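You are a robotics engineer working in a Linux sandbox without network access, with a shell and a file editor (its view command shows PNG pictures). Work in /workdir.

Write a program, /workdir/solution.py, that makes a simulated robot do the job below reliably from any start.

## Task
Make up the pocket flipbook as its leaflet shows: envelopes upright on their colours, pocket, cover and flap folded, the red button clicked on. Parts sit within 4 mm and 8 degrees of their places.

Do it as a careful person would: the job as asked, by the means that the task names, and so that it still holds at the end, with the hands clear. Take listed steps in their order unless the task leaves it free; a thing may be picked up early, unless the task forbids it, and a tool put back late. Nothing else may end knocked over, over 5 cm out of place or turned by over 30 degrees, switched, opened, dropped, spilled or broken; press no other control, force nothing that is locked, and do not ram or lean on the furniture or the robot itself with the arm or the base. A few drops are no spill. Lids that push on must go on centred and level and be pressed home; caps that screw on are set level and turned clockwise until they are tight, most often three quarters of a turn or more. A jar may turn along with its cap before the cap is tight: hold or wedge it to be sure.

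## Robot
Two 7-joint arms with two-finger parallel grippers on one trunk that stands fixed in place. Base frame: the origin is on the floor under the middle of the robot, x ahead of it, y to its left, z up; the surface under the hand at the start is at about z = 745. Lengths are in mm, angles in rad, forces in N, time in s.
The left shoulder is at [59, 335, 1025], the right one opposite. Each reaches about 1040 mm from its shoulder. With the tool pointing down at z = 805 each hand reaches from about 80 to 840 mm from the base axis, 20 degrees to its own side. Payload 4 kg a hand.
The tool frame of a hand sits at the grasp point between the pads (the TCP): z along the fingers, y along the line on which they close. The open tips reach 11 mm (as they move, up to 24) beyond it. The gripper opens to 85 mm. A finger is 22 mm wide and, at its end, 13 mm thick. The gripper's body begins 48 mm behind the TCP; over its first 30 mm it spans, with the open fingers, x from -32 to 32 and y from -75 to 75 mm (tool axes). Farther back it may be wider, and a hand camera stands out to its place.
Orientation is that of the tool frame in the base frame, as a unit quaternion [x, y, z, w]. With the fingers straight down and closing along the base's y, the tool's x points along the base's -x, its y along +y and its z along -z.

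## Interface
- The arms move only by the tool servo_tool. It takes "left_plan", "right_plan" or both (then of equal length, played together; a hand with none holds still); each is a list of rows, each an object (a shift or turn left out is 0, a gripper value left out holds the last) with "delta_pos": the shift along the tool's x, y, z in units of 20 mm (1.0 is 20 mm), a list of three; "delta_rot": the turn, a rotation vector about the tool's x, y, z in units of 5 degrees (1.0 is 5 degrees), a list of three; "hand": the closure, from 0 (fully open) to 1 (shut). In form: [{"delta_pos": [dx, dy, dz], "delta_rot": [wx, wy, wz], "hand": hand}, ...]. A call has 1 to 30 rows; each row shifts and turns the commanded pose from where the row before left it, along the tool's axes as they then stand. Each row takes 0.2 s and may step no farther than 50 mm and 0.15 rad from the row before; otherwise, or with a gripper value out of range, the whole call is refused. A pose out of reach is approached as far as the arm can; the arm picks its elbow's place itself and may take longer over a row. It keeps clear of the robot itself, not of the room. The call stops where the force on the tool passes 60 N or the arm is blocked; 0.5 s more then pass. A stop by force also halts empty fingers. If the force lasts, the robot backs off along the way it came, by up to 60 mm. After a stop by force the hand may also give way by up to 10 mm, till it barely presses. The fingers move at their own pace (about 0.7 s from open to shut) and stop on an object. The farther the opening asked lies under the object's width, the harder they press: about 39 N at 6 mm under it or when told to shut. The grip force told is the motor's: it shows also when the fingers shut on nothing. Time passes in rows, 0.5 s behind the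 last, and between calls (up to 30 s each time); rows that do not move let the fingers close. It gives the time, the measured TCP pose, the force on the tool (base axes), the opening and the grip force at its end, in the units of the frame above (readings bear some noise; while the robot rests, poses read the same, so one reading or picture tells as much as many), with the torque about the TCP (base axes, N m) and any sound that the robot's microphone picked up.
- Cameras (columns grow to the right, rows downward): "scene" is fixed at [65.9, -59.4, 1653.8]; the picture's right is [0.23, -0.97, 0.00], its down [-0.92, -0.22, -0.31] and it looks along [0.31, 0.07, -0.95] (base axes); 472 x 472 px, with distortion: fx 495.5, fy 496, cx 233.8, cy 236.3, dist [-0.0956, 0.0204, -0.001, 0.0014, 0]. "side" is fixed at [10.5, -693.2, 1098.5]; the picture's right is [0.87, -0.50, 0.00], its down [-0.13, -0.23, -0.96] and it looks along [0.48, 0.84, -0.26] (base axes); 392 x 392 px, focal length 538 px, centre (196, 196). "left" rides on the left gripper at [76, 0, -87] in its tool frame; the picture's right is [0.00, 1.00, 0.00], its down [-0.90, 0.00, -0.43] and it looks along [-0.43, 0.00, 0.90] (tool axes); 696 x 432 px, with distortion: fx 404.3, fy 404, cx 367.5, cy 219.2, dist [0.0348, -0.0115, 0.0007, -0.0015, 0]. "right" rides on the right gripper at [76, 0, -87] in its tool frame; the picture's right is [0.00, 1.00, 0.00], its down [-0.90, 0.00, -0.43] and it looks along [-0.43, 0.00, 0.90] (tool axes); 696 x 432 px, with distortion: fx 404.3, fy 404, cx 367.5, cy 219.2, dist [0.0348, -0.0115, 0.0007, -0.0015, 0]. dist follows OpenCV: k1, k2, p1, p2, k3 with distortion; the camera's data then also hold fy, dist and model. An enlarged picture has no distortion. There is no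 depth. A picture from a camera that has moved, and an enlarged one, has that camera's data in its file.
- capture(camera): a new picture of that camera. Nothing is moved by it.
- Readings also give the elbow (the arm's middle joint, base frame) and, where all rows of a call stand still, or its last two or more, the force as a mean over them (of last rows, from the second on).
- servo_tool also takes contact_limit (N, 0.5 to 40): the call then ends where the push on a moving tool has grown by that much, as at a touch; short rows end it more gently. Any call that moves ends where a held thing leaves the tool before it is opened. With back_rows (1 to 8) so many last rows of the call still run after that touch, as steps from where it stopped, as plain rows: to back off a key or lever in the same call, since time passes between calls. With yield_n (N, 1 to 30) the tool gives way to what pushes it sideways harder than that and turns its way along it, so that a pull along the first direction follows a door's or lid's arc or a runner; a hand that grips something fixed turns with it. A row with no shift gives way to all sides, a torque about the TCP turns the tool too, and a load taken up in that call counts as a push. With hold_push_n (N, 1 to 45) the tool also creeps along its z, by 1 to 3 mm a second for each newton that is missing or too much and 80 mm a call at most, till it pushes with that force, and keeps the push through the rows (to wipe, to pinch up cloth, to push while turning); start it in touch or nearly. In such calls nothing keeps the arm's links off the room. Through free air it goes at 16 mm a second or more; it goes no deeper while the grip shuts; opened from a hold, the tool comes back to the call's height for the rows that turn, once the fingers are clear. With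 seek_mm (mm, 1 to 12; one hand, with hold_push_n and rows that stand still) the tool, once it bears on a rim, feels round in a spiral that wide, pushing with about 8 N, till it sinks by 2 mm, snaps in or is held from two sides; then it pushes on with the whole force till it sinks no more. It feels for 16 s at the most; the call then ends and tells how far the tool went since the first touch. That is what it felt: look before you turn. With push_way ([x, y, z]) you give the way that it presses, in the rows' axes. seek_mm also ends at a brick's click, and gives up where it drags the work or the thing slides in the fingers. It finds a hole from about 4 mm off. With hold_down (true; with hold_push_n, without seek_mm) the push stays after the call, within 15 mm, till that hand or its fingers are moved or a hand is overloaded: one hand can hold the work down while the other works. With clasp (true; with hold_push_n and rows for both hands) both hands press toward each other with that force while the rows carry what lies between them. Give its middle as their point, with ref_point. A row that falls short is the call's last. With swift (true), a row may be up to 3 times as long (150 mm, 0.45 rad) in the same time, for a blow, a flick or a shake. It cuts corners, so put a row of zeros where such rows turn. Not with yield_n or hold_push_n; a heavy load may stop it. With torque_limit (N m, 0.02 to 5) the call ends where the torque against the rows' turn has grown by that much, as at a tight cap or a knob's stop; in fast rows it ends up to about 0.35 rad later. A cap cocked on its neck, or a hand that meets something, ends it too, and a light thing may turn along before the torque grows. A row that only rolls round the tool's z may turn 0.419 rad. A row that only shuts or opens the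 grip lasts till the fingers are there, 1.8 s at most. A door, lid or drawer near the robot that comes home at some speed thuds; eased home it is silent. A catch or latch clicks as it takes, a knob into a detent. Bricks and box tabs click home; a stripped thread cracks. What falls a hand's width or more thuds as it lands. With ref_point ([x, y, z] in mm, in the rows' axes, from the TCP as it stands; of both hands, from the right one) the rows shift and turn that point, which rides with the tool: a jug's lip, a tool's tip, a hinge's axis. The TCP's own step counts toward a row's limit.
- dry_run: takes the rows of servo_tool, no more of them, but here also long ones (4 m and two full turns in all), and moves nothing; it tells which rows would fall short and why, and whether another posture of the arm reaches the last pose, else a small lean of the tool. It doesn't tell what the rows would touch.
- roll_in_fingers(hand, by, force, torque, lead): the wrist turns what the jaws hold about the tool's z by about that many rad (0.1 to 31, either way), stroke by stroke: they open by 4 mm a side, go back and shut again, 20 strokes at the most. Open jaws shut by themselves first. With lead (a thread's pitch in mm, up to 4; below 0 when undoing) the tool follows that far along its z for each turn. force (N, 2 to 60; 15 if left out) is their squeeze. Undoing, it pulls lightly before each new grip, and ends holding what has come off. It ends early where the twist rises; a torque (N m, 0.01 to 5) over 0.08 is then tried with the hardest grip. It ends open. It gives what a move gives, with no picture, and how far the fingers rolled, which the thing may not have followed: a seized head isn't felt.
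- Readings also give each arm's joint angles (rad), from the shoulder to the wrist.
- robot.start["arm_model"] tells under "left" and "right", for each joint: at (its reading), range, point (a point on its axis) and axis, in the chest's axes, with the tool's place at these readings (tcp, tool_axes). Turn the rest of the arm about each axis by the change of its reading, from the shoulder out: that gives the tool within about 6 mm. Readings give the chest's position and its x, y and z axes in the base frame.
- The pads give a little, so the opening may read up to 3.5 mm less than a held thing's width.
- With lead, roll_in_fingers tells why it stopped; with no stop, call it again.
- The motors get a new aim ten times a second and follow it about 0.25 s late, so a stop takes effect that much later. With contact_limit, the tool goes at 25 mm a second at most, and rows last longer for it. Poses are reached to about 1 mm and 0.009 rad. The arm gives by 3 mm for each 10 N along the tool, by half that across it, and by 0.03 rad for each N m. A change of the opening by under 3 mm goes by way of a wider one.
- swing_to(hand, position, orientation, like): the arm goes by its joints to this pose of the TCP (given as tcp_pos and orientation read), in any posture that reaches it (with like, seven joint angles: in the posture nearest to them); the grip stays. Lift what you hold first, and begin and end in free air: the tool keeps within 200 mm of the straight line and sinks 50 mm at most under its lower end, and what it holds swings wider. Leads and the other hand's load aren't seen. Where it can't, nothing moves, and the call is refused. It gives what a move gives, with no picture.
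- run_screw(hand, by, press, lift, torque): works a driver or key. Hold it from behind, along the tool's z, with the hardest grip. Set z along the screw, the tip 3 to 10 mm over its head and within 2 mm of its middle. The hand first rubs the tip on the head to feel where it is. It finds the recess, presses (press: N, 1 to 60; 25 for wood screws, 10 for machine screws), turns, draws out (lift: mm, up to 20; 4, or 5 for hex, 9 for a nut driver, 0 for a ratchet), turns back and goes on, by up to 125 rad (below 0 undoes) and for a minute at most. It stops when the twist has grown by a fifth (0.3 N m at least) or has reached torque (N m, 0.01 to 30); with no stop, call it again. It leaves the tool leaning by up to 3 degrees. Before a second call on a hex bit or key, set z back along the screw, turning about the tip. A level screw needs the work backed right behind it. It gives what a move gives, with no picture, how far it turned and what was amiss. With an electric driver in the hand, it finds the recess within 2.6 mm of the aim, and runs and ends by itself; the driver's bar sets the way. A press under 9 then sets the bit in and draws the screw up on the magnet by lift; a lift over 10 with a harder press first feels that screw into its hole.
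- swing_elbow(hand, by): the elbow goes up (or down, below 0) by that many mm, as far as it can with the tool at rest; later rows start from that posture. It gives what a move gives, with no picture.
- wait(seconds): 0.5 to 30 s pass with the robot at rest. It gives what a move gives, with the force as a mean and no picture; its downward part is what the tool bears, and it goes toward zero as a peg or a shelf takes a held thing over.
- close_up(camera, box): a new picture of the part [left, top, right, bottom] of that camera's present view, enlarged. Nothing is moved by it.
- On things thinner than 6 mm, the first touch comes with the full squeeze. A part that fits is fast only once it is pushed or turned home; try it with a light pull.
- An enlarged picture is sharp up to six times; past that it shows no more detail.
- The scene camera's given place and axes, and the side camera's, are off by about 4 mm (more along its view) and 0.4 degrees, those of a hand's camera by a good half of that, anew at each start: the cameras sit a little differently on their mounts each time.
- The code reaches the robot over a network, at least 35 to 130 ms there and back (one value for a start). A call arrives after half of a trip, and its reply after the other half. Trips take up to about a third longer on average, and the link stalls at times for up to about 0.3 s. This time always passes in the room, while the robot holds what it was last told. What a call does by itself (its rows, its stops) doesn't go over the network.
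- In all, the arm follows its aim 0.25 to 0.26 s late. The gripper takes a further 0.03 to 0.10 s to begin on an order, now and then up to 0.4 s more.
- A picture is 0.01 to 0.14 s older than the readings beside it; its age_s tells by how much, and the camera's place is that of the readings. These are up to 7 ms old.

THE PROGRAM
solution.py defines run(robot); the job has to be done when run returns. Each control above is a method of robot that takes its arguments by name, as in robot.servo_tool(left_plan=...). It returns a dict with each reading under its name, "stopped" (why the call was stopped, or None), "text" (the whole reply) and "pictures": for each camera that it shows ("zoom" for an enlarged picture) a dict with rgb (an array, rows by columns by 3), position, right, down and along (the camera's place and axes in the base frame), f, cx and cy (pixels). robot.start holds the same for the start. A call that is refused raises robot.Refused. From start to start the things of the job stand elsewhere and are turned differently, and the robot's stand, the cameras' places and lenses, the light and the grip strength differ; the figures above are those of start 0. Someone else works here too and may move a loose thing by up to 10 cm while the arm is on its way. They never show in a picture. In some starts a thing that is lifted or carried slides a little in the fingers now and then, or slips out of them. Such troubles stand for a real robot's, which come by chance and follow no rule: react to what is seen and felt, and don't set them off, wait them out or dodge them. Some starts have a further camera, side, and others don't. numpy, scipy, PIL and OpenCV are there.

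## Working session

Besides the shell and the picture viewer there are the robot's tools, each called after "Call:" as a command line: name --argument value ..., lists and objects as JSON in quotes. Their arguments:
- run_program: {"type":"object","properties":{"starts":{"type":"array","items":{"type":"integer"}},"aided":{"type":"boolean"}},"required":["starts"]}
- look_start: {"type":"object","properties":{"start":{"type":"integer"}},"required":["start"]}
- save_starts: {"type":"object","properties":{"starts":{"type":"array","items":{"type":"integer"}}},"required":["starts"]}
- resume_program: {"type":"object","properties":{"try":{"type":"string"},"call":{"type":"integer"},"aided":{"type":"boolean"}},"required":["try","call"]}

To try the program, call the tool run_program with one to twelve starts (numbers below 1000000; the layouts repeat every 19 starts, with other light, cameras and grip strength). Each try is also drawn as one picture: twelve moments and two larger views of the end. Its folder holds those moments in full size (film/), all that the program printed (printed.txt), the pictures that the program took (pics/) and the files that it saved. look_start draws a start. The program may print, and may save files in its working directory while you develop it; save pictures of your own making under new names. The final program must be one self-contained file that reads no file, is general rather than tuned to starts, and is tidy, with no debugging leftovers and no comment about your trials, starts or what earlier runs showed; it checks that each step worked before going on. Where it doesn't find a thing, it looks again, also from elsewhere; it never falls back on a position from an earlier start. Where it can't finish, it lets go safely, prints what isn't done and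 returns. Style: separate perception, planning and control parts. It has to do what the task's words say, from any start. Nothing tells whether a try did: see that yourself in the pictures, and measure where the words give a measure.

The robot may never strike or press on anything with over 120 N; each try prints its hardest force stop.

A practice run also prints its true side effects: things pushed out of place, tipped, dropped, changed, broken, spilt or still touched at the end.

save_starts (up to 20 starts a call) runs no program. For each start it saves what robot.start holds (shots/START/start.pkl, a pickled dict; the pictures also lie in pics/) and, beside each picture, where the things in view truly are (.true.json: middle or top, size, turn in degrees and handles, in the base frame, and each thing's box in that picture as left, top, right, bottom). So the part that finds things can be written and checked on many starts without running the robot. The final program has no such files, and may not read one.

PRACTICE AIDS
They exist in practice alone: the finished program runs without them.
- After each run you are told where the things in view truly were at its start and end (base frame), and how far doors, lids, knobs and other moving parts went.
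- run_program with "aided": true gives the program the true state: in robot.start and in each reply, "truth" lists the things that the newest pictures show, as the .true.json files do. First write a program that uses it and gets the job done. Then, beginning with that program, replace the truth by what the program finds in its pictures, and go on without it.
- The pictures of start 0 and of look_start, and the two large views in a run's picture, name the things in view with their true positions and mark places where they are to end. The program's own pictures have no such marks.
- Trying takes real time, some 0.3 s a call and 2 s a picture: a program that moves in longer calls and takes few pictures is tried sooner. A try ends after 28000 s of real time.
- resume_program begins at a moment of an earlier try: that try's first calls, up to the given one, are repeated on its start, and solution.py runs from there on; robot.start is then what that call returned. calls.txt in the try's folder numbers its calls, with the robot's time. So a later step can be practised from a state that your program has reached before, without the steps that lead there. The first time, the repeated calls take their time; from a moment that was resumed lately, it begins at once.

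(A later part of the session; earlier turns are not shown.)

```bash
cd /workdir && cat src/d_plan.py src/d_hand.py
```

```text
def fork(point, axes, width, fold):
    """The pose of open fingers whose outer one, seen from the book, has its inner tip at a point."""
    return point - axes @ [0, np.sign(axes[:, 1] @ fold.out) * width / 2, tip_reach(width)], axes


def behind(fold, axes, strip_angle, angle, reach, side):
    """The pose in which the shut fingers touch a panel's outside."""
    tips = np.array([[x, y, z] for x in (-9, 9) for y, z in ((-5, 24), (5, 24), (-12.5, 17.5), (12.5, 17.5))])
    depth = ((tips @ axes.T - lowest_tip(axes)) @ fold.along(angle + 90)).max()
    return pressing(fold.point(strip_angle, angle, reach, side, -0.5 - depth), axes)


def pinching(strip_angle, angle):
    """The pose in which the fingers pinch the raised cover."""
    return tips_at(COVER.point(strip_angle, angle, 50, COVER_SIDE, 1.6), tool(0, 90 - angle, 180))


def over_button(point, azimuth, lean):
    """The pose that holds the button with its foot at a point; the wrist and its camera lean toward the azimuth."""
    return tips_at(np.asarray(point, float) + 4.8 * UP, tool(azimuth + 90, lean, azimuth))


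def over_envelope(roll=0, pitch=0, aside=0):
    """The pose that grips an envelope, in its frame, with the tips just under it; and the opening that it then has."""
    span, axes = ENVELOPE[roll // 90 % 2], tool(roll, pitch, 90)
    return tips_at(aside * axes[:, 0] - GRIP_DEPTH * UP, axes, span), span


def finger_room(pose, span, play, ground):
    """How far each finger could go under an envelope's underside, standing this wide of it, till it met the ground."""
    x, y, z = ((ground - pose[0]) @ pose[1]).T
    beyond = np.array([-y, y]) - (span + play) / 2
    room = z - tip_reach(span) + GRIP_DEPTH + 6.5 * (beyond > PAD + 1)
    return np.where((np.abs(x) < 12.5) & (beyond > 1) & (beyond < 14), room, 4).min(1).clip(max=4)


def looking_at(point, azimuth, height=135.0):
    """An upright pose above a point, with the camera toward an azimuth."""
    return np.array([*point[:2], TABLE + height]), tool(azimuth + 90)


def parked(model):
    return looking_at([330, 430 * model.outward], 180, 275)


def calibration_poses(outward, turned):
    """Poses over the book, in its frame: the camera on the hand's own side, upright and leaning, and then in front."""
    side = 90 + 95 * outward + turned
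    return [(np.array([-30, 0, 135]), tool(side + 90)), backed(tips_at([-30, 0, 0], tool(side + 90, 22, side)), 80),
            (np.array([-30, 0, 135]), tool(5 * outward + turned))]


def flap_axes(azimuth):
    """The right hand's axes as it lays the flap down and holds it, leaning far out of the button's way."""
    return tool(azimuth + 112, 40, azimuth)


# The hands' axes, places and ways at the book, in its frame. A panel's state is (strip's angle, panel's angle).
POCKET_SIDE, COVER_SIDE, SWEEP_SIDE, FLAP_SIDE, FLAP_HOLD_SIDE = 33.0, 30.0, 42.0, -22.0, -37.0
POCKET_AXES, SWEEP_AXES = tool(75, 32, 0), tool(-7, 32, 173)
BOOK_HOLD = pressing([-4, 35, 4], tool(0, 25, 180))

POCKET_START = pressing([POCKET_SIDE, -119.5, 2.5], tool(75, 12, 0))
POCKET_STAND, POCKET_SWEEP = (
    [pressing(POCKET.point(strip, *place) - 13.5 * V, tool(75, lean, 0)) for *place, lean in way]
    for strip, way in ((10, ((90, 18, 33, 12), (90, 2, 33, 12))),
                       (90, ((105, 12, 32, 14), (120, 22, 30, 22), (135, 30, 28, 30), (150, 37, 28, 32),
                             (166, 44, 28, 32)))))
POCKET_HOLD = pressing([28, -31, 5], POCKET_AXES)
POCKET_TIP_HOLD = pressing([50, -40, 4], POCKET_AXES)
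POCKET_LEAVE = [pressing(point, POCKET_AXES) for point in ([56, -42, 6], [66, -42, 16], [72, -35, 18], [72, 20, 18])]
FLAP_HOLD = pressing([72, 20, 1], POCKET_AXES)

COVER_CREASE = fork(np.array([-141, COVER_SIDE, 0]), tool(0, 8, 180), 64, COVER)
COVER_RETURN, COVER_RAISE = (
    [fork(COVER.point(0, angle, reach, COVER_SIDE), tool(0, 25, 180), 50, COVER) for angle, reach in way]
    for way in (((55, 102), (30, 100), (6, 92)), ((10, 72), (25, 66), (40, 62), (52, 58))))
COVER_FORK = COVER_RETURN[-1]
COVER_RAISE.append(pinching(10, 86))
SPINE_BEND = [pinching(*state) for state in ((6, 104), (30, 100), (55, 100), (80, 100), (52, 98))]
PINCHED_ROOT = COVER_RAISE[-1][1].T @ (COVER.point(10, 86, 0, COVER_SIDE, 0) - COVER_RAISE[-1][0])
SPINE_PEAK = COVER.point(95, 0, 0, COVER_SIDE, 0)
COVER_ROUND, COVER_SWEEP, COVER_LAND = (
    [behind(COVER, SWEEP_AXES, *state, SWEEP_SIDE) for state in way] for way in (
        ((50, 80, 103), (50, 55, 100), (50, 52, 66), (50, 70, 54), (55, 90, 52)),
        ((62, 105, 52), (66, 115, 50), (72, 125, 48), (78, 135, 45), (84, 145, 41), (88, 152, 39), (92, 158, 37),
         (94, 162, 37)),
        ((94, 163, 27), (95, 175, 27), (95, 190, 27))))
COVER_HOLD = pressing([-13, SWEEP_SIDE, 10], SWEEP_AXES)
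COVER_RUBS, FLAP_RUBS = (1.5, 3, 4.5, 6, 8), (-1, -2, -3, 1.5, 3)
COVER_CENTRING, FLAP_CENTRING = (3.5, -2.3), (-5.8,)
GUSSET_LIFTED, GUSSET_UPRIGHT = 1.7, 3.95
COVER_PRESS = 9.0  # Much more, or a corner of the finger instead of its level edge, unhooks the envelope underneath.

PIN_LOOKS = [tips_at([u, v, 80], tool(roll, 20, 0)) for u, v, roll in ((65, -12, 75), (60, -35, 50), (80, -12, 75))]
FLAP_CREASE, FLAP_FOOT, FLAP_UPRIGHT = (fork(np.array([u, FLAP_SIDE, z]), tool(0, 16, 0), 44, FLAP)
                                        for u, z in ((95.5, 0), (58, 4), (43, 10)))
FLAP_AZIMUTHS = (-90, -105, -120)

GRIP_PLAY, GRIP_DEPTH, BUTTON_LEAN = 9.0, 2.5, 17.0
BUTTON_WIDTH = 2 * BUTTON_RADIUS
ENVELOPE_GRIPS = [*product((0, 180), (0, 7, -7, -14), [0]), *product((90, 270), [0], [0]),
                  *product(range(0, 360, 90), [0], (-11, 11))]
PROBES = [np.zeros(3)] + [radius * heading(angle + 12 * radius) for radius in (2.2, 4) for angle in range(0, 360, 60)]


def flap_sweep(azimuth):
    return [pressing(point, flap_axes(azimuth)) for point in ([80, FLAP_HOLD_SIDE, 22], [21, FLAP_HOLD_SIDE, 13])]


def flap_landing(azimuth):
    return [behind(FLAP, flap_axes(azimuth), *state, FLAP_HOLD_SIDE) for state in (
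        (50, 80, 14), (62, 100, 15), (75, 120, 16), (86, 140, 18), (93, 152, 20), (95, 160, 21), (94, 170, 21),
        (92, 185, 21))]


def button_press(azimuth):
    """The left hand's pose with the button home, while the right one holds the flap leaning toward the azimuth."""
    return over_button([*PIN[:2], BUTTON_SEAT], azimuth + 195, BUTTON_LEAN)


def stations(azimuth):
    """The runs of poses that the folding takes, as (hand, opening, poses)."""
    return [("left", 0, [BOOK_HOLD, COVER_HOLD]), ("left", 64, [COVER_CREASE]), ("left", 50, [COVER_FORK]),
            ("right", 0, [POCKET_START, POCKET_HOLD, FLAP_HOLD]), ("right", 44, [FLAP_CREASE, FLAP_UPRIGHT]),
            ("right", 0, flap_sweep(azimuth)), ("left", 18, [button_press(azimuth)])]


def thinned(points, gap):
    return points[np.unique(np.round(points / gap), axis=0, return_index=True)[1]]


@lru_cache(None)
def working_space(azimuth):
    """Points of the space that the hands take up during the folding, in the book's frame."""
    points = np.vstack([skin(pose, width) for _, width, poses in stations(azimuth) for pose in poses])
    low = points[:, 2] < 30
    return np.vstack([thinned(points[low], 3), thinned(points[~low & (points[:, 2] < LEAFLET_HEIGHT)], 14)])


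def pin_blocks(book):
    return [(book.moved(*PIN[:2]), 5, 5, PIN[2])]


def open_book_blocks(book):
    """The open book as blocks: (frame of the middle, half width, half depth, height)."""
    return [(book.moved(-46, 0), 89, 60, 10), (book.moved(65, 0), 23, 45, 14), (book.moved(27, -80), 11, 19, 13),
            (book.moved(0, -69), 39, 9, 6), *pin_blocks(book)]


def closed_book_blocks(book):
    return [(book, 45, 62, PIN[2]), *pin_blocks(book)]


def button_blocks(button):
    return [(button, BUTTON_RADIUS, BUTTON_RADIUS, BUTTON_HEIGHT)]


def envelope_blocks(envelopes):
    return [(Frame(*envelope.origin[:2], envelope.yaw), *HALF_ENVELOPE, envelope.height + ENVELOPE_THICK)
            for envelope in envelopes]


def block_gap(points, blocks):
    gaps = [np.linalg.norm(np.maximum(beyond, 0), axis=1) + np.minimum(beyond.max(1), 0)
            for frame, *size in blocks for beyond in [np.abs(frame.local(points)) - size]]
    return min((gap.min() for gap in gaps), default=np.inf)


def footprint(blocks):
    return np.vstack([frame.at(edges(corners(2 * width, 2 * depth))[0][::3]) for frame, width, depth, _ in blocks])


def shortfall(gap, wanted):
    return max(0.0, wanted - gap)


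class Room:
    """What stands round the book: the rests, the leaflet, and a kit of tall parts left of the left rest."""

    def __init__(self):
        self.leaflet, self.rests, self.kit, self.table = None, [], [], None

    def furnish(self, book, envelopes, button):
        leaflet = self.leaflet
        self.rests = [(Frame(*e.origin[:2], e.yaw), 26, 40, REST_TOP) for e in envelopes if e.height == REST_TOP]
        known = [footprint(open_book_blocks(book) + button_blocks(button) + self.rests)]
        left = [frame.origin for frame, *_ in self.rests if book.local(frame.origin)[0] < -40]
        if left:
            self.kit = [(Frame(*np.mean(left, 0)[:2], (leaflet or book).yaw).moved(-260, 50), 200, 220, 120)]
        if leaflet:
            known.append(leaflet.at([[-LEAFLET_WIDTH / 2, 0, 0], [LEAFLET_WIDTH / 2, 0, 0]]))
        self.table = ConvexHull(np.vstack(known)[:, :2]).equations

    def gap(self, points, more=()):
        gap = block_gap(points, [*self.rests, *more])
        if self.leaflet:
            u, v, z = self.leaflet.local(points).T
            cos, sin, _ = heading(LEAFLET_LEAN)
            beyond = [np.abs(u) - LEAFLET_WIDTH / 2, z * sin - v * cos, z - LEAFLET_HEIGHT, v - 200]
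            gap = min(gap, np.max(beyond, 0).min() - LEAFLET_DOUBT)
        return gap

    def overhang(self, points):
        """How far points lie outside the part of the table that is known from the things on it."""
        return max(0.0, (np.atleast_2d(points)[:, :2] @ self.table[:, :2].T + self.table[:, 2]).max())


class Planner:
    """Chooses places, grips and routes."""

    def __init__(self, models, room):
        self.models, self.room = models, room
        self.balked = []

    def book_cost(self, book, azimuth):
        strain = sum(self.models[hand].strain([book.pose(pose) for pose in poses])
                     for hand, _, poses in stations(azimuth))
        return (strain + 2 * shortfall(self.room.gap(book.at(working_space(azimuth))), 7)
                + 2 * shortfall(self.room.gap(footprint(open_book_blocks(book)) + 6 * UP), 3)
                + 0.5 * self.room.overhang(book.at([[-145, 30, 0], [100, -22, 0], [-43, -60, 0], [43, -60, 0]])))

    def book_place(self, book):
        """Where near its place the book leaves both hands room and reach, and the flap hand's lean for it."""
        def cost(move):
            u, v, yaw, azimuth = move
            if np.hypot(u, v) > 38 or abs(yaw) > 22 or azimuth not in FLAP_AZIMUTHS:
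                return np.inf
            return (self.book_cost(book.moved(u, v, yaw), azimuth) + 0.02 * np.hypot(u, v) + 0.06 * abs(yaw)
                    - 0.02 * azimuth)

        cost = lru_cache(None)(cost)
        best = (0, 0, 0, FLAP_AZIMUTHS[1])
        for size in (12, 6, 3):
            steps = [np.array([size * u, size * v, 0, 0]) for u in (-1, 0, 1) for v in (-1, 0, 1)]
            steps += [sign * np.array(step) for sign in (1, -1) for step in ([0, 0, size // 3 * 2, 0], [0, 0, 0, 15])]
            while (better := min((tuple(best + step) for step in steps), key=cost)) != best \
                    and cost(better) < cost(best):
                best = better
        stay = min(((0, 0, 0, azimuth) for azimuth in FLAP_AZIMUTHS), key=cost)
        if cost(stay) < cost(best) + 2:
            best = stay
        return book.moved(*best[:3]), int(best[3])

    def worth_sliding(self, book, goal, azimuth):
        return not book.near(goal, 3, 2) and self.book_cost(book, azimuth) > self.book_cost(goal, azimuth) + 2

    def slide_grip(self, book, goal):
        """The hand, and its pose in the book's frame, that can drag the book to a goal."""
        def cost(choice):
            hand, grip = choice
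            poses = [frame.pose(grip) for frame in (book, goal)]
            return (self.models[hand].strain([raised(poses[0], 80), *poses])
                    + sum(shortfall(self.room.gap(skin(pose, FULL_OPEN)[::5]), 10) for pose in poses))

        return min(product(HANDS, [tips_at([-5, 0, CARD_TOP], tool(roll), FULL_OPEN) for roll in (-90, 90)]), key=cost)

    def balks(self, pose):
        """How many grips like this one have failed."""
        return sum(np.linalg.norm(position - pose[0]) < 8 and angle_between(axes, pose[1]) < 0.5
                   for position, axes in self.balked)

    def envelope_grip(self, envelope, target, ground, clinging):
        """The hand, its pose in the envelope's frame, and its span, that suit both the envelope and its place.

        An envelope that may cling to a patch is rather taken across its depth, as it can then be peeled off.
        """
        def rooms(grip, span):
            return (finger_room(envelope.pose(grip), span, play, ground) for play in (GRIP_PLAY, 0))

        def cost(choice):
            hand, (roll, pitch, aside) = choice
            model, (grip, span) = self.models[hand], over_envelope(roll, pitch, aside)
            pick, place = envelope.pose(grip), target.pose(grip)
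            opened, closed = rooms(grip, span)
            room = min(*opened, *closed)
            return (model.strain([raised(pick, 75), pick, place]) - 0.004 * model.outward * pick[0][1]
                    + 2 * (roll != 0) + 0.3 * abs(pitch) + 0.1 * abs(aside) + 6 * self.balks(pick)
                    + 2 * shortfall(room, 2) + 10 * shortfall(room, -0.5) + 8 * shortfall(min(closed - opened), -0.5)
                    + 5 * shortfall(finger_room(place, span, 0, ground).min(), -4)
                    + 8 * (clinging and span == ENVELOPE[0])
                    + shortfall(self.room.gap(skin(pick, span + GRIP_PLAY)[::5] + 15 * UP), 3))

        ground = np.vstack([ground, Frame(*envelope.origin[:2], 0).at(sheet(120, 120, 0))])
        hand, style = min(product(self.models, ENVELOPE_GRIPS), key=cost)
        grip, span = over_envelope(*style)
        return hand, backed(grip, np.clip(GRIP_DEPTH - np.min([*rooms(grip, span)]), 0, GRIP_DEPTH)), span

    def drag(self, envelope, ground):
        """The shift along the table that frees a fallen envelope best from what is under and round it; or None."""
        def beyond(shift, points):
            return np.abs(Frame(*(envelope.origin + shift)[:2], envelope.yaw).local(points)[:, :2]) - HALF_ENVELOPE

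        def free(shift):
            return beyond(shift, beside).max(1).min(initial=1) > 0

        def cost(shift):
            gaps = beyond(shift, ground)
            lanes = [gaps[gaps[:, 1 - k] + HALF_ENVELOPE[1 - k] < 14, k].min(initial=19) for k in (0, 1)]
            return (2 * shortfall(gaps.max(1).min(), 4) + shortfall(max(lanes), 19) + 0.1 * np.linalg.norm(shift)
                    + 0.5 * self.room.overhang(envelope.origin + shift))

        stay = np.zeros(3)
        beside = ground[(beyond(stay, ground).max(1) > 3) & (envelope.local(ground)[:, 2] > -1)]
        ways = [takewhile(free, np.arange(5, 65, 5)[:, None] * heading(azimuth)) for azimuth in range(0, 360, 15)]
        best = min((shift for way in ways for shift in way), key=cost, default=stay)
        return best if cost(best) < cost(stay) - 4 else None

    def look(self, point, hands, side, other=None):
        """A hand and a pose from which it sees a point well, rather with the camera toward an azimuth than not."""
        def cost(choice):
            hand, azimuth, lean = choice
            pose = view_pose(azimuth, lean)
            crowd = shortfall(other.query(skin(pose, 60)[::5])[0].min(), 25) if other else 0
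            model = self.models[hand]
            return (model.strain([pose]) + 0.02 * abs(wrap(azimuth - side)) + 0.2 * lean + 2 * crowd
                    + 2 * shortfall(self.room.gap(skin(pose, 60)[::5]), 20) - 0.004 * model.outward * point[1])

        def view_pose(azimuth, lean):
            return backed(tips_at([*point[:2], TABLE], tool(azimuth + 90, lean, azimuth)), 125)

        hand, azimuth, lean = min(product(hands, range(45, 316, 45), (0, 20)), key=cost)
        return hand, view_pose(azimuth, lean)

    def button_grip(self, hands, places, lean, blocks, other=None, then=None):
        """(cost, hand, azimuth) of the best grip on the button at each of `places`, clear of the blocks beside it."""
        def cost(hand, azimuth):
            poses = [over_button(place.origin, azimuth, lean) for place in places]
            points = np.vstack([skin(pose, BUTTON_WIDTH + GRIP_PLAY) for pose in poses])
            total = self.models[hand].strain(poses + [then] if then else poses)
            total -= 0.003 * self.models[hand].outward * places[0].origin[1] * (len(hands) - 1)
            total += 2 * shortfall(self.room.gap(points, blocks + self.room.kit), 5)
            total += 6 * self.balks(poses[0])
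            if other:
                total += 2 * shortfall(other.query(points[::3], distance_upper_bound=30)[0].min(), 20)
            return total + 0.3 * angle_between(poses[0][1], then[1] if then else tool(270))

        if places[0].height:
            blocks = [block for block in blocks if block_gap(places[0].origin[None], [block]) > 1]
        return min((cost(hand, azimuth), hand, azimuth) for hand in hands for azimuth in range(0, 360, 15))

    def button_place(self, button, book, goal, azimuth):
        """Where the button is out of the folding's way and then in the left hand's reach; None if it is so now."""
        right = self.models["right"]
        sweep = [goal.pose(pose) for pose in flap_sweep(azimuth)]
        posture = right.posture(*sweep[-1], right.best_swivel(sweep)[0])
        holder = cKDTree(skin(sweep[-1], 0) if posture is None else right.body(posture, 0))
        hands, press = goal.at(working_space(azimuth)), goal.pose(button_press(azimuth))

        def crowding(place, margin):
            point = place.at([[0, 0, 5]])
            return 2 * (shortfall(block_gap(hands, button_blocks(place)), 8)
                        + shortfall(self.room.gap(point, open_book_blocks(book) + open_book_blocks(goal)), margin))

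        def reach(place):
            return self.button_grip(["left"], [place], BUTTON_LEAN, closed_book_blocks(goal), holder, press)[0]

        best, best_cost = None, crowding(button, 13) + reach(button) - 3 + shortfall(60, goal.local(button.origin)[0])
        spots = [goal.moved(u, v) for u in range(-190, -9, 15) for v in (85, 100, 115, -85, -100, -115)]
        for place in sorted(spots, key=lambda spot: np.linalg.norm(spot.origin - goal.at([-80, 90, 0]))):
            cost = crowding(place, 22) + 2 * self.room.overhang(place.origin)
            if best_cost > 1 and cost < best_cost and (cost := cost + reach(place)) < best_cost:
                best, best_cost = Frame(*place.origin[:2], 0), cost
        return best

    def swivels(self, hand, joints, poses, other):
        """The few swivels of the elbow that suit a run of poses best, coming from these joint angles."""
        model, costs = self.models[hand], {}
        for swivel in range(-20, 81, 10):
            ease = model.ease_along(poses, swivel)
            if ease > -0.2:
                postures = [model.posture(*pose, swivel) for pose in poses]
                forearm = np.vstack([model.forearm(posture) for posture in postures])
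                gap = min(self.room.gap(forearm, self.room.kit), other.query(forearm, distance_upper_bound=40)[0].min())
                costs[swivel] = (60 * shortfall(ease, 0.4) + shortfall(gap, 30) + 0.04 * abs(swivel - 30)
                                 + 2 * np.abs(postures[0] - joints).max())
        return sorted(costs, key=costs.get)[:3]

    def routes(self, hand, joints, width, poses, other):
        """Ways through the air to the first of the poses, as lists of (pose, posture), the safest first."""
        model = self.models[hand]

        def clearances(postures):
            points = np.vstack([model.body(posture, width)[::4] for posture in postures])
            return np.array([self.room.gap(points), block_gap(points, self.room.kit),
                             points[:, 2].min() - TABLE - PIN[2],
                             other.query(points, distance_upper_bound=30)[0].min()])

        off, tight = model.refined(joints, backed(model.forward(joints)[:2], 80)), []
        for swivel in self.swivels(hand, joints, poses, other):
            goal, over = (model.reaching(raised(poses[0], height), swivel) for height in (0, 90))
            park = model.reaching(parked(model), swivel)
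            aside = [np.r_[park[:4], wrist[4:]] for wrist in (joints, goal)]
            ends = clearances([joints, goal])
            for via in ([], [over], [off], [off, over], [off, *aside, over], [*aside, over], aside):
                if all(model.ease(posture) > -0.2 for posture in via):
                    way = [(model.forward(posture)[:2], posture) for posture in via] + [(poses[0], goal)]
                    gaps = clearances(np.vstack([np.linspace(a, b, int(np.abs(b - a).max() / 0.15) + 3)
                                                 for a, b in zip([joints, *via], [*via, goal])]))
                    lack = np.max(np.minimum(ends - 2, 15) - gaps)
                    if lack <= 0:
                        yield way
                    elif np.all(gaps > np.minimum(ends - 6, 0)):
                        tight.append((lack, way))
        yield from (way for _, way in sorted(tight, key=lambda item: item[0]))


def box_points(x, y, z, gap):
    grids = [np.linspace(a, b, int(abs(b - a) / gap) + 2) for a, b in (x, y, z)]
    points = np.stack(np.meshgrid(*grids, indexing="ij"), -1)
    shell = np.ones(points.shape[:3], bool)
    shell[1:-1, 1:-1, 1:-1] = False
    return points[shell]


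def tube_points(radius, z, gap):
    angles = np.linspace(0, 2 * np.pi, int(2 * np.pi * radius / gap))
    return np.array([[radius * np.cos(a), radius * np.sin(a), k]
                     for a in angles for k in np.linspace(*z, int(abs(z[1] - z[0]) / gap) + 2)])


@lru_cache(None)
def hand_points(width):
    """Points on the skin of the gripper, its camera and the wrist, in the tool's axes."""
    tip, half = tip_reach(width), width / 2
    finger = np.vstack([
        box_points((-11, 11), (half, half + PAD), (tip - 38, tip), 4),
        box_points((-11, 11), (half + PAD, half + 13), (tip - 38, tip - 6.5), 4),
        box_points((-14.5, 14.5), (half, min(half + 33, 75)), (tip - 61, tip - 33), 7),
        box_points((-19, 19), (0, half / 2 + 17), (-70, tip - 58), 8),
        box_points((-14, 14), (58, 75), (-70, -33), 7),
        box_points((-14, 14), (40, 70), (-95, -70), 8)])
    return np.vstack([
        finger, finger * [1, -1, 1], box_points((-19, 19), (-42, 42), (-100, -50), 10),
        tube_points(38, (-165, -98), 12), tube_points(42, (-260, -165), 14), tube_points(50, (-360, -260), 16),
        box_points((-55, -30), (-18, 18), (-122, -80), 10), box_points((65, 100), (-16, 16), (-118, -82), 9),
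        box_points((35, 70), (-6, 6), (-125, -103), 10), box_points((35, 80), (-50, 50), (-163, -135), 12)])


def skin(pose, width):
    return pose[0] + hand_points(round(width)) @ pose[1].T
```

```bash
cd /workdir && cat src/e_ctl.py src/f_find.py; cat exp_m.py dr.sh hs.sh
```

```text
# ======================================================================== control

def closure(width):
    return float(np.clip(1 - width / FULL_OPEN, 0, 1))


class Arm:
    """One arm: keeps the pose that was commanded and turns waypoints into rows."""

    def __init__(self, robot, name, readings):
        self.robot, self.name, self.readings = robot, name, readings
        self.model = Kinematics(robot.start["arm_model"][name], np.array(readings["chest position"]))
        self.clicked = False
        self.sync()

    @property
    def pos(self):
        return np.array(self.readings[self.name + "_tcp_pos"], float)

    @property
    def rot(self):
        return Rotation.from_quat(self.readings[self.name + "_orientation"]).as_matrix()

    @property
    def force(self):
        return np.array(self.readings[self.name + "_ft_force"], float)

    @property
    def torque(self):
        return np.array(self.readings[self.name + "_moment"], float)

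    @property
    def width(self):
        return float(self.readings[self.name + "_gripper_width"])

    @property
    def squeeze(self):
        return float(self.readings[self.name + "_finger_force"])

    @property
    def joints(self):
        return np.array(self.readings[self.name + "_joint angles"], float)

    @property
    def tip(self):
        """Where the shut fingers are lowest."""
        return self.pos + lowest_tip(self.aim_rot)

    def holds(self, width):
        return -1.3 < self.width - width < 3 and self.squeeze > 2.5

    def sync(self):
        self.aim, self.aim_rot = self.pos, self.rot

    def trim(self):
        """With the hand unloaded, take out part of the drift that pressing leaves between command and pose."""
        self.aim = (self.aim + self.pos) / 2

    def rows(self, way, step, turn_step):
        pos, rot, rows = self.aim, self.aim_rot, []
        for goal, goal_rot in way:
            spin = Rotation.from_matrix(rot.T @ goal_rot).as_rotvec()
            count = max(1, int(np.ceil(max(np.linalg.norm(goal - pos) / step, np.linalg.norm(spin) / turn_step))))
            for _ in range(count):
                rows.append({"delta_pos": (rot.T @ (goal - pos) / count / 20).tolist(),
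                             "delta_rot": (np.degrees(spin / count) / 5).tolist()})
                rot = rot @ Rotation.from_rotvec(spin / count).as_matrix()
            pos = goal
        return rows

    def play(self, rows, **limits):
        """Run rows; True if they were stopped before their end."""
        for first in range(0, len(rows), 30):
            reply = self.robot.servo_tool(**{self.name + "_plan": rows[first:first + 30]}, **limits)
            self.readings.update(reply)
            self.clicked |= any(sound in reply["text"].partition("heard:")[2] for sound in ("snap", "click"))
            if reply["stopped"] or self.name + " hand out of reach" in reply["text"]:
                self.sync()
                return True
        return False

    def follow(self, way, step=40.0, turn_step=0.12, width=None, rest=0, **limits):
        rows = self.rows(way, step, turn_step) + [{} for _ in range(rest)]
        if width is not None:
            rows[0]["hand"] = closure(width)
        self.aim, self.aim_rot = way[-1]
        return self.play(rows, **limits)

    def go(self, pose, **options):
        return self.follow([pose], **options)

    def shift(self, by, **options):
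        return self.go((self.aim + by, self.aim_rot), **options)

    def settle(self, pose, within=0.6, **options):
        """Go to a pose in free air, and take out the error with which it was reached."""
        self.go(pose, **options)
        for _ in range(3):
            error = pose[0] - self.pos
            if np.linalg.norm(error) < within:
                break
            self.shift(0.7 * error)

    def touch(self, by, limit, step=2.0):
        """Move in a line until something is felt; True if it was."""
        start, rot, line = self.aim, self.aim_rot, unit(by)
        felt = self.shift(by, step=step, contact_limit=limit)
        if felt:
            self.aim, self.aim_rot = start + line * ((self.pos - start) @ line), rot
        return felt

    def press(self, force, way=-UP, along=(), turned=0.0, step=3.0, lead=3, stay=False):
        """Push with a force while moving through the shifts `along`; with `stay` the push lasts after the call."""
        start, rot = self.aim, self.aim_rot
        end, end_rot = start + (along[-1] if len(along) else 0), turn(UP, turned) @ rot
        rows = [{} for _ in range(lead)] + self.rows([(start + by, end_rot) for by in along], step, 0.035)
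        self.play(rows, hold_push_n=force, push_way=(rot.T @ way).tolist(), **({"hold_down": True} if stay else {}))
        give = 0.15 + 0.15 * (rot[:, 2] @ way) ** 2
        self.aim, self.aim_rot = end + way * ((self.pos - end) @ way - give * (self.force @ way)), end_rot

    def rub(self, force, way, distance):
        """Bear down and move along the work by a measured distance."""
        start = self.pos
        for _ in range(3):
            missing = distance - (self.pos - start) @ way
            if missing * np.sign(distance) > 0.2:
                self.press(force, along=[missing * way], step=0.8, lead=1)

    def hold(self, force, depth=16.0):
        """Feel for the work below, and keep bearing down on it."""
        self.touch(-depth * UP, 3)
        self.press(force, stay=True)

    def rock(self, side, degrees, **options):
        """Turn the hand about the tip of the finger on one side, so that the other finger rises."""
        pivot = self.aim + self.aim_rot @ [0, side * (self.width / 2 + PAD), tip_reach(self.width)]
        spin = turn(self.aim_rot[:, 0], side * degrees)
        self.go((pivot + spin @ (self.aim - pivot), spin @ self.aim_rot), **options)

    def level(self):
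        """Bear on the ground with open fingers, and rock the hand about the one that carries till both do."""
        self.press(4, self.aim_rot[:, 2], lead=5)
        torque = self.torque @ self.rot[:, 0]
        if abs(torque) > 0.1:
            side = -np.sign(torque)
            slant = max(0.0, -side * np.degrees(self.rot[2, 1]))
            self.rock(side, -3 - slant, turn_step=0.004, torque_limit=0.7 * abs(torque))
            self.press(4, self.aim_rot[:, 2], lead=4)

    def grip(self, width):
        self.play([{"hand": closure(width)}, {}])

    def swing(self, pose, joints):
        """Go to a pose by the joints; True if it was reached."""
        self.readings.update(self.robot.swing_to(
            hand=self.name, position=pose[0].tolist(), orientation=Rotation.from_matrix(pose[1]).as_quat().tolist(),
            like=joints.tolist()))
        reached = np.linalg.norm(self.pos - pose[0]) < 10
        self.aim, self.aim_rot = pose if reached else (self.pos, self.rot)
        return reached


class Body:
    """Both arms, moved through the air clear of each other and of the room."""

    def __init__(self, robot, room):
        readings = dict(robot.start)
        self.robot = robot
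        self.arms = {hand: Arm(robot, hand, readings) for hand in HANDS}
        self.planner = Planner({hand: arm.model for hand, arm in self.arms.items()}, room)

    def beside(self, arm):
        """The space that the other arm takes up."""
        other = self.arms["right" if arm.name == "left" else "left"]
        return cKDTree(other.model.body(other.joints, other.width))

    def rise(self, arm, height=50.0):
        """Draw the fingers back along their line till they are this high."""
        missing = TABLE + height - skin((arm.pos, arm.rot), arm.width)[:, 2].min()
        if missing > 3:
            arm.go(backed((arm.pos, arm.aim_rot), missing / max(0.5, -arm.aim_rot[2, 2])), step=15)

    def travel(self, arm, poses, width=None):
        """Go to the first of the poses, in a posture that suits them all."""
        self.rise(arm)
        if width is not None and abs(width - arm.width) > 1.5:
            arm.grip(width)
        for _ in range(3):
            joints = arm.joints
            for way in self.planner.routes(arm.name, joints, arm.width, poses, self.beside(arm)):
                try:
                    if all(arm.swing(pose, posture) for pose, posture in way):
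                        return
                except self.robot.Refused:
                    pass
                if np.abs(arm.joints - joints).max() > 0.02:
                    break
            else:
                break
        raise Failed(f"the {arm.name} arm found no free way")

    def approach(self, arm, pose, width, then=(), above=8.0):
        """Travel to a pose, and come down along the fingers to just above it."""
        self.travel(arm, [backed(raised(pose, above), 70), pose, *then], width)
        arm.go(raised(pose, above), step=20)

    def park(self, arm):
        pose = parked(arm.model)
        if np.linalg.norm(arm.pos - pose[0]) > 20:
            self.travel(arm, [pose])

    def make_way(self, hand, free=HANDS):
        """The arm of this hand, with the other one parked if it is free."""
        for other in set(free) - {hand}:
            self.park(self.arms[other])
        return self.arms[hand]


# ======================================================================== the job's steps

class Finder:
    """Moves the cameras to find the things, and keeps where each was last seen."""

    def __init__(self, robot, body, room):
        self.body, self.room, self.eyes = body, room, Eyes(robot, body.arms)
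        self.book, self.cover_angle, self.shut = None, 5.0, False
        self.things, self.lifted = {}, set()

    def slot(self, colour):
        u, v, z = slot(colour, self.cover_angle)
        return self.book.moved(u, v, 0, z)

    def ground(self, name):
        """Points on top of all that a thing may lie on or beside."""
        book, blocks = self.book.at(closed_book_top() if self.shut else open_book_top()), list(self.room.rests)
        for other in set() if self.shut else set(LABELS) - {name}:
            if other == "button":
                blocks += button_blocks(self.things[other])
            elif other in self.lifted:
                blocks += envelope_blocks([self.book.moved(*slot(other, 0)[:2], 0, CARD_TOP)])
            else:
                blocks += envelope_blocks([self.things[other]])
        return np.vstack([book] + [frame.at(sheet(2 * width, 2 * depth, top)) for frame, width, depth, top in blocks])

    def overviews(self, hands):
        """Views of the whole table: the scene camera's, then those of the free hands from high up."""
        arms = [self.body.arms[hand] for hand in hands]
        for arm in arms:
            self.body.park(arm)
        yield self.eyes.view("scene")
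        for arm in arms:
            for x in (320, 480):
                self.body.travel(arm, [looking_at([x, 190 * arm.model.outward], 180, 315)], FULL_OPEN)
                yield self.eyes.view(arm.name)
            self.body.park(arm)

    def search_book(self, bare=False):
        for view in self.overviews(self.body.arms):
            book = spot_book(view, [450, 0], 400, bare)
            if book:
                self.room.leaflet = spot_leaflet(view, book) or self.room.leaflet
                return book
        raise Failed("the book was not found")

    def guesses(self, name, hands):
        """Where a thing may be: where it was, then wherever something like it shows; no place more than twice."""
        tried = [self.things[name]] if self.things[name] else []
        yield from list(tried)
        for view in self.overviews(hands):
            for _ in range(2):
                refuted = [place for place in tried if sum(place.offset(other)[0] < 30 for other in tried) > 1]
                if thing := spot(name, view, self.book.origin, 400, self.room.leaflet, refuted):
                    tried.append(thing)
                    yield thing

    def calibrate(self, arm):
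        """Find how a hand's camera sits, by looking at the book with the hand turned and leaning."""
        for turned in (0, 30, -30):
            views = []
            for pose in calibration_poses(arm.model.outward, turned):
                with suppress(Failed):
                    self.body.travel(arm, [self.book.pose(pose)], FULL_OPEN)
                    views.append(self.eyes.view(arm.name))
            rough = [book for view in views[:1] + views[-1:] if (book := spot_book(view, self.book.origin, 250))]
            found = len(views) > 1 and rough and measure_camera(views, rough)
            if found:
                self.book, self.eyes.corrections[arm.name] = found
                return self.body.park(arm)
            self.book = rough[-1] if rough else self.search_book()
        raise Failed(f"the {arm.name} camera does not show the book clearly")

    def survey(self):
        """Calibrate the cameras on the book, and find all the things."""
        self.book = self.search_book(bare=True)
        for arm in self.body.arms.values():
            self.calibrate(arm)
        view = self.eyes.view("scene")
        rough = spot_book(view, self.book.origin, 180, bare=True)
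        if rough and rough.offset(self.book)[0] < 25:
            self.eyes.corrections["scene"][:3] = self.book.origin - rough.origin
            view.position += self.book.origin - rough.origin
        self.room.leaflet = spot_leaflet(view, self.book) or self.room.leaflet
        for name in LABELS:
            self.things[name] = spot(name, view, self.book.origin, 400, self.room.leaflet)
        for name in LABELS:
            self.find(name)
        self.room.furnish(self.book, [self.things[colour] for colour in COLOURS], self.things["button"])

    def see_book(self, view):
        """Measure the open book in a view; True if it shows."""
        found = measure_book(view, self.book, self.cover_angle)
        if found:
            self.book, self.cover_angle = found
        return bool(found)

    def see(self, name, view):
        """Measure an envelope or the button in a view, where it was or else near by; True if it shows."""
        def measure(guess):
            if name == "button":
                button = measure_button(view, Frame(*guess.origin[:2], 0))
                return standing(view, button, self.ground(name)) if button and name in self.lifted else button
            if name in self.lifted:
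                self.see_book(view)
                return measure_fallen(view, name, guess.origin, self.ground(name))
            return measure_envelope(view, name, guess)

        found = measure(self.things[name])
        if not found and (rough := spot(name, view, self.things[name].origin, 180, self.room.leaflet)):
            found = measure(rough)
        self.things[name] = found or self.things[name]
        return bool(found)

    def still_there(self, name, view):
        """Whether a view from close by shows the thing where it was measured."""
        thing = self.things[name]
        if name == "button":
            found = measure_button(view, thing)
            return bool(found) and found.offset(thing)[0] < 4
        found = find_snowflake(view, name, thing.at(SNOWFLAKE), 8, [thing.normal, UP])
        return found is not None and np.linalg.norm(found - thing.at(SNOWFLAKE)) < 4

    def view_of(self, point, hands, attempt=0):
        """A view from above a point, by the hand that gets there best; from another side at each attempt."""
        holder = self.body.beside(self.body.arms[hands[0]]) if len(hands) == 1 else None
        hand, pose = self.body.planner.look(point, hands, (180, 225, 135, 270, 90)[attempt % 5], holder)
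        self.body.travel(self.body.make_way(hand, hands), [pose], FULL_OPEN)
        return self.eyes.view(hand)

    def views_of_book(self, hands):
        return (self.view_of(self.book.at([-30, 0, 0]), hands, attempt) for attempt in range(3))

    def find_book(self):
        if not any(map(self.see_book, self.views_of_book(HANDS))):
            self.book = self.search_book()
            if not any(map(self.see_book, self.views_of_book(HANDS))):
                raise Failed("the book does not show clearly")

    def find(self, name, hands=HANDS):
        for attempt, guess in enumerate(self.guesses(name, hands)):
            self.things[name] = guess
            if self.see(name, self.view_of(guess.origin, hands, attempt)):
                return
        raise Failed(f"the {LABELS[name]} was not found")

# own drop test: each envelope is let fall once on its way
DROPPED = set()
_lay = Job.lay_envelope
def lay_drop(self, arm, colour):
    if colour in DROPPED: return _lay(self, arm, colour)
    DROPPED.add(colour); rng = np.random.default_rng(int(self.book.origin[0] * 1000) + len(DROPPED))
    grip = self.finder.things[colour].local_pose(self.taken_at)
    end = self.book.moved(*(31 * grip[1][:2, 0] - [45, 0]), 0, 35).pose(grip); f = rng.uniform(0.15, 0.7)
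    spin = Rotation.from_matrix(arm.aim_rot.T @ end[1]).as_rotvec()
    arm.go((arm.aim + f * (end[0] - arm.aim), arm.aim_rot @ Rotation.from_rotvec(f * spin).as_matrix()), step=25)
    arm.grip(self.span + 4); info('drop', c=self.book.local(arm.pos) * [1, 1, 0], r=60)
    print('   DROP', colour, [(self.book.local(t['centre']), t['tilt']) for t in INFO if 'hook' in t['name'] and np.linalg.norm((t['centre'] - arm.pos)[:2]) < 30][:1])
    return self.still_carried(colour)
Job.lay_envelope = lay_drop
for f in /workdir/runs/$1*/log.txt; do echo "-- $(echo $f | cut -d/ -f4)"; grep -hE "DROP|DRAG|FAILED|ALL DONE|# done9" $f | sed 's/(array//; s/  */ /g' | cut -c1-90; done
# hinge summary: last gusset-squaring state, and the states after each step
for f in /workdir/runs/$1*/log.txt; do echo $(echo $f | cut -d/ -f4) sq $(grep "FINE square_gusset" $f | tail -1 | grep -o "g[0-9]* p[-0-9]*") $(grep -hE "# done[6789] |FAILED" $f | sed 's/\[.*//; s/#//; s/done//; s/ [wf]-*[0-9] / /; s/ s0 c[0-9].*//'); done
```

```bash
cd /workdir && cat src/a_geom.py src/b_view.py
```

```text
"""Makes up the pocket flipbook: envelopes, pocket, cover, flap and button.

The parts of this file: geometry and dimensions, perception, planning, control, and the job's steps.
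Lengths are in mm, angles in degrees (joints in rad), forces in N.
"""
from contextlib import suppress
from functools import lru_cache, partial
from itertools import product, takewhile

import cv2
import numpy as np
from scipy.optimize import least_squares
from scipy.spatial import ConvexHull, cKDTree
from scipy.spatial.transform import Rotation

# ======================================================================== geometry and dimensions

U, V, UP = np.eye(3)
TABLE = 745.0

FULL_OPEN = 85.5
PAD = 6.35

ENVELOPE = (62.0, 44.0)
HALF_ENVELOPE = np.divide(ENVELOPE, 2)
ENVELOPE_THICK = 3.0
SNOWFLAKE = np.array([0.0, 9.0, ENVELOPE_THICK])
REST_TOP = 13.0
CARD_TOP, SHUT_COVER, SHUT_FLAP = 1.2, 10.3, 12.5
PIN = np.array([19.0, 0.0, 18.7])
PIN_BALL = 0.8
BUTTON_RADIUS, BUTTON_HEIGHT, BUTTON_SEAT = 8.6, 12.0, 12.6
BUTTON_PROFILE = [(0, 0), (0, 9.3), (0.8, 10.6), (2.5, 11.5), (5, 12)]
LEAFLET_WIDTH, LEAFLET_HEIGHT, LEAFLET_LEAN, LEAFLET_DOUBT = 420.0, 265.0, 32.0, 3.0


class Failed(Exception):
    """A step could not be done."""


def turn(axis, degrees):
    axis = np.asarray(axis, float)
    return Rotation.from_rotvec(axis / np.linalg.norm(axis) * np.radians(degrees)).as_matrix()


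def angle_between(axes, other):
    return Rotation.from_matrix(axes.T @ other).magnitude()


def heading(degrees):
    a = np.radians(degrees)
    return np.array([np.cos(a), np.sin(a), 0.0])


def wrap(degrees):
    return (degrees + 180.0) % 360.0 - 180.0


def unit(vectors):
    return vectors / np.linalg.norm(vectors, axis=-1, keepdims=True)


def cross(a, b):
    """np.cross for two single vectors, and much quicker."""
    return np.array([a[1] * b[2] - a[2] * b[1], a[2] * b[0] - a[0] * b[2], a[0] * b[1] - a[1] * b[0]])


class Frame:
    """A frame on the table, level unless a normal is given: u to the thing's right, v toward its top, z up."""

    def __init__(self, x, y, yaw, height=0.0, normal=UP):
        self.origin = np.array([x, y, TABLE + height], float)
        self.yaw, self.height, self.normal = float(wrap(yaw)), height, normal
        self.u = unit(cross(heading(yaw + 90), normal))
        self.v = cross(normal, self.u)
        self.rot = np.column_stack([self.u, self.v, normal])

    def at(self, points):
        return self.origin + np.asarray(points, float) @ self.rot.T

    def local(self, points):
        return (np.asarray(points, float) - self.origin) @ self.rot

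    def pose(self, pose):
        """A tool pose (position, axes) given in this frame, in the base frame."""
        return self.at(pose[0]), self.rot @ pose[1]

    def local_pose(self, pose):
        return self.local(pose[0]), self.rot.T @ pose[1]

    def moved(self, u, v, yaw=0.0, height=None):
        return Frame(*self.at([u, v, 0])[:2], self.yaw + yaw, self.height if height is None else height)

    def offset(self, other):
        """How far another frame lies from this one, and by how much it is turned."""
        return np.linalg.norm((other.origin - self.origin)[:2]), abs(wrap(other.yaw - self.yaw))

    def near(self, other, distance, degrees, height=np.inf):
        return np.all(np.less((*self.offset(other), abs(other.height - self.height)), (distance, degrees, height)))


class Fold:
    """A panel that hangs on the book's back by a narrow strip, with a score on either side of the strip."""

    def __init__(self, azimuth, hinge, strip, length):
        self.azimuth, self.hinge, self.strip, self.length = azimuth, hinge, strip, length
        self.out = heading(azimuth)

    def along(self, angle):
        """The direction from the hinge to the edge of a panel that is lifted by this angle."""
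        return self.out * np.cos(np.radians(angle)) + UP * np.sin(np.radians(angle))

    def point(self, strip_angle, angle, reach, side, face=-0.5):
        """A point `reach` up the panel, `side` along its hinge and `face` off its middle toward the inside."""
        root = self.out * self.hinge + self.strip * self.along(strip_angle) + 0.5 * UP
        return root + reach * self.along(angle) + face * self.along(angle + 90) + side * np.abs(np.cross(UP, self.out))

    def arc(self, start, end, count, radius=None):
        """The shifts of the panel's edge, or of another radius, as it is lifted in so many steps between two angles."""
        points = (radius or self.length) * np.array([self.along(angle) for angle in np.linspace(start, end, count + 1)])
        return points[1:] - points[0]


CIRCLE = np.array([heading(angle) for angle in range(0, 360, 8)])
POCKET = Fold(-90, 60.0, 4.7, 36.0)
COVER = Fold(180, 43.0, 8.7, 83.0)
FLAP = Fold(0, 43.0, 10.8, 36.0)
POCKET_ANGLE, FLAP_ANGLE = 20.0, 22.0
COLOURS = ("red", "cream", "blue", "green")
LABELS = {**{colour: colour + " envelope" for colour in COLOURS}, "button": "button"}
HANDS = ("left", "right")


def slot(colour, cover_angle):
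    """The middle of a colour's frame in the open book."""
    side = 31.0 if colour in ("red", "blue") else -31.0
    if colour in ("blue", "cream"):
        return np.array([0.0, side, CARD_TOP])
    return COVER.point(0, cover_angle, 41.5, side, CARD_TOP - 0.5)


def corners(width, depth):
    return np.array([[-1, -1, 0], [1, -1, 0], [1, 1, 0], [-1, 1, 0]]) * [width / 2, depth / 2, 0]


def sheet(width, depth, height):
    """Points all over a level rectangle."""
    u, v = np.meshgrid(*(np.linspace(-size / 2, size / 2, int(size / 1.5)) for size in (width, depth)))
    return np.column_stack([u.ravel(), v.ravel(), np.full(u.size, height)])


def open_book_top():
    """Points all over the open book, in its frame, with the cover down as it is under a finger."""
    x, y = (axis.reshape(-1, 1) for axis in np.meshgrid(np.linspace(0, 1, 25), np.linspace(-1, 1, 60)))
    return np.vstack([sheet(188, 120, CARD_TOP) - 40.5 * U,
                      FLAP.point(0, FLAP_ANGLE, FLAP.length * x, (45 - 7 * x ** 4) * y, 0.7),
                      POCKET.point(0, POCKET_ANGLE, POCKET.length * x, 27.5 * x + (39 - 29.5 * x) * y, 0.7),
                      PIN * U + 5 * CIRCLE + 8.5 * UP, PIN + 1.9 * CIRCLE])


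def closed_book_top():
    """Points all over the closed book, in its frame."""
    return np.vstack([sheet(2 * COVER.hinge, 2 * POCKET.hinge, SHUT_COVER),
                      sheet(FLAP.length, 90, SHUT_FLAP) + (FLAP.hinge - FLAP.length / 2) * U])


def resting_plane(envelope, ground):
    """The plane (normal, offset) in which an envelope comes to rest, if let down on the table and these points."""
    under = np.all(np.abs(envelope.local(ground)[:, :2]) < HALF_ENVELOPE, 1)
    foot = envelope.at(corners(*ENVELOPE)) * [1, 1, 0] + TABLE * UP
    planes = ConvexHull(np.vstack([ground[under], foot, foot - 5 * UP])).equations
    planes = planes[planes[:, 2] > 0.5]
    plane = planes[((planes[:, :2] @ envelope.origin[:2] + planes[:, 3]) / planes[:, 2]).argmax()]
    return plane[:3], -plane[3]


# ======================================================================== perception

class View:
    """A picture with its camera's place and lens; `correction` shifts and tilts it, in the axes of its `mount`."""

    def __init__(self, picture, mount, correction):
        self.rgb = np.asarray(picture["rgb"], np.float32)
        self.mount = mount
        shift, spin = self.corrected(correction)
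        self.position = np.array(picture["position"], float) + shift
        self.axes = spin @ np.column_stack([picture["right"], picture["down"], picture["along"]])
        self.focal = np.array([picture["f"], picture.get("fy", picture["f"])])
        self.centre = np.array([picture["cx"], picture["cy"]])
        self.dist = picture.get("dist", (0, 0, 0, 0, 0))
        self.size = np.array(self.rgb.shape[1::-1])
        self.free = np.ones(self.rgb.shape[:2], np.float32)

    def corrected(self, correction):
        """A correction as a shift and a turn in the base frame."""
        tilt = self.mount[:, :2] @ np.radians(correction[3:])
        return self.mount @ correction[:3], Rotation.from_rotvec(tilt).as_matrix()

    def project(self, points):
        """Pixels (counted from the picture's corner) of points in the base frame."""
        seen = (points - self.position) @ self.axes
        x, y = (np.clip(seen[..., k] / np.maximum(seen[..., 2], 1.0), -1.3, 1.3) for k in (0, 1))
        k1, k2, p1, p2, k3 = self.dist
        r2 = x * x + y * y
        gain = 1 + r2 * (k1 + r2 * (k2 + r2 * k3))
        return self.centre + self.focal * np.stack([x * gain + 2 * p1 * x * y + p2 * (r2 + 2 * x * x),
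                                                    y * gain + p1 * (r2 + 2 * y * y) + 2 * p2 * x * y], -1)

    def scale(self, points):
        """Pixels per mm at these points."""
        return self.focal[0] / np.maximum((points - self.position) @ self.axes[:, 2], 1.0)

    def hide(self, points, radius):
        """Mark what lies behind small balls at these points as not seen."""
        points = points[(points - self.position) @ self.axes[:, 2] > 30]
        for pixel, scale in zip(self.project(points), self.scale(points)):
            cv2.circle(self.free, (int(pixel[0]), int(pixel[1])), int(radius * scale) + 1, 0, -1)

    def sample(self, points, spacing=0.0):
        """The tones (see `tones`) at a grid of points that far apart, and where they can be seen."""
        grid = (self.project(points) - 0.5).astype(np.float32)
        blur = 0.4 * spacing * self.scale(points.mean((0, 1)))
        image = cv2.GaussianBlur(self.rgb, (0, 0), blur) if blur > 0.5 else self.rgb
        colours, free = (cv2.remap(i, grid, None, cv2.INTER_LINEAR) for i in (image, self.free))
        return tones(colours), free > 0.99


def tones(rgb):
    """Red against green, blue against green, and brightness, all on log scales: shade changes only the last."""
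    red, green, blue = np.moveaxis(np.log(rgb + 10), -1, 0)
    return red - green, blue - green, green


def ramp(value, low, high):
    return np.clip((value - low) / (high - low), 0, 1)


def box(u, v, width, depth):
    return lambda x, y: (np.abs(x - u) <= width / 2) & (np.abs(y - v) <= depth / 2)


def rim(u, v, width, depth, broad):
    """A band of this breadth round a box."""
    inner, outer = box(u, v, width, depth), box(u, v, width + 2 * broad, depth + 2 * broad)
    return lambda x, y: outer(x, y) & ~inner(x, y)


def ring(inner, outer):
    return lambda x, y: (np.hypot(x, y) >= inner) & (np.hypot(x, y) <= outer)


class Overhead:
    """A square of a level plane, redrawn from a view as seen from straight above."""

    def __init__(self, view, middle, height, span, cell):
        self.view, self.height, self.cell = view, height, cell
        ticks = np.arange(-span, span + cell / 2, cell)
        x, y = np.meshgrid(middle[0] + ticks, middle[1] + ticks, indexing="ij")
        self.points = np.stack([x, y, np.full_like(x, TABLE + height)], -1)
        (self.red, self.blue, self.light), self.seen = view.sample(self.points, cell)

    def tint(self, name):
        """How surely each cell shows this colour, from 0 to 1."""
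        red, blue = self.red, self.blue
        if name == "red":
            share = cv2.morphologyEx(ramp(red, 0.45, 0.7), cv2.MORPH_CLOSE, np.ones((int(8 / self.cell) | 1,) * 2))
        elif name == "blue":
            share = ramp(-red, 0.05, 0.2) * ramp(blue, -0.1, 0.0)
        elif name == "green":
            share = ramp(-red, 0.12, 0.3) * ramp(-blue, 0.02, 0.1)
        elif name == "dark":
            share = ramp(-self.light, -4.3, -3.9) * ramp(blue - red, -0.3, -0.15)
        else:
            wood = self.seen & (np.abs(red - 0.19) < 0.1) & (np.abs(blue + 0.36) < 0.12)
            level = np.median((blue - red)[wood]) if wood.any() else -0.52
            share = ramp(blue - red - level, 0.1, 0.22) * ramp(red, -0.2, -0.1) * ramp(self.light, 4.2, 4.6)
        return (share * self.seen).astype(np.float32)

    def within(self, frame, shape):
        """The cells of a shape in a frame that are seen."""
        return shape(*np.moveaxis(frame.local(self.points), -1, 0)[:2]) & self.seen

    def distance(self, point):
        return np.linalg.norm((self.points - point)[..., :2], axis=-1)

    def match(self, pattern, size, yaws, handicap=0.0):
        """The frame in which a pattern of (colour, weight, shape) fits best, and its score: 1 for a perfect fit."""
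        ticks = np.arange(-np.ceil(size / self.cell), np.ceil(size / self.cell) + 1) * self.cell
        x, y = np.meshgrid(ticks, ticks, indexing="ij")
        tints = {name: self.tint(name) for name, _, _ in pattern}
        best, best_score = None, -np.inf
        for yaw in yaws:
            cos, sin, _ = heading(yaw)
            kernels = {name: np.zeros_like(x, np.float32) for name in tints}
            for name, weight, shape in pattern:
                inside = shape(x * cos + y * sin, y * cos - x * sin)
                kernels[name] += weight * inside / inside.sum()
            scores = sum(cv2.filter2D(tints[name], -1, kernels[name], borderType=cv2.BORDER_CONSTANT)
                         for name in tints)
            scores = cv2.GaussianBlur(scores, (0, 0), 0.7) - handicap
            peak = np.unravel_index(scores.argmax(), scores.shape)
            if scores[peak] > best_score:
                best, best_score = Frame(*self.points[peak][:2], yaw), scores[peak]
        return best, float(best_score)

    def behind(self, leaflet):
        """The cells that are hidden by the leaflet, whose pictures look like the things."""
        if leaflet is None:
            return False
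        eye, cells = leaflet.local(self.view.position), leaflet.local(self.points)
        face = heading(LEAFLET_LEAN) @ [V, -UP, U]
        share = (-eye @ face) / np.maximum((cells - eye) @ face, 1e-6)
        hit = eye + share[..., None] * (cells - eye)
        return (share < 1) & (np.abs(hit[..., 0]) < LEAFLET_WIDTH / 2 + 10) & (hit[..., 2] < LEAFLET_HEIGHT + 20)


def book_pattern(bare):
    pattern = []
    for colour in ("red", "blue", "green"):
        u, v, _ = slot(colour, 5)
        pattern += [(colour, 1 / 3, rim(u, v, 51, 34, 6)), (colour, -1 / 3, rim(u, v, 71, 53, 6))]
        if bare:
            pattern.append((colour, -1 / 3, box(u, v, 40, 24)))
    return pattern


def envelope_pattern(colour):
    return [(colour, 1, box(0, 0, 59, 41)), (colour, -1, rim(0, 0, 66, 48, 7))]


BUTTON_PATTERN = [("red", 1, ring(0, 7.5)), ("red", -2, ring(15, 22))]
LEAFLET_PATTERN = [("pale", 1, box(0, 8, 410, 12)), ("pale", -1, box(0, -6, 410, 8)),
                   ("pale", -0.15, box(-230, 5, 20, 10)), ("pale", -0.15, box(230, 5, 20, 10))]
```

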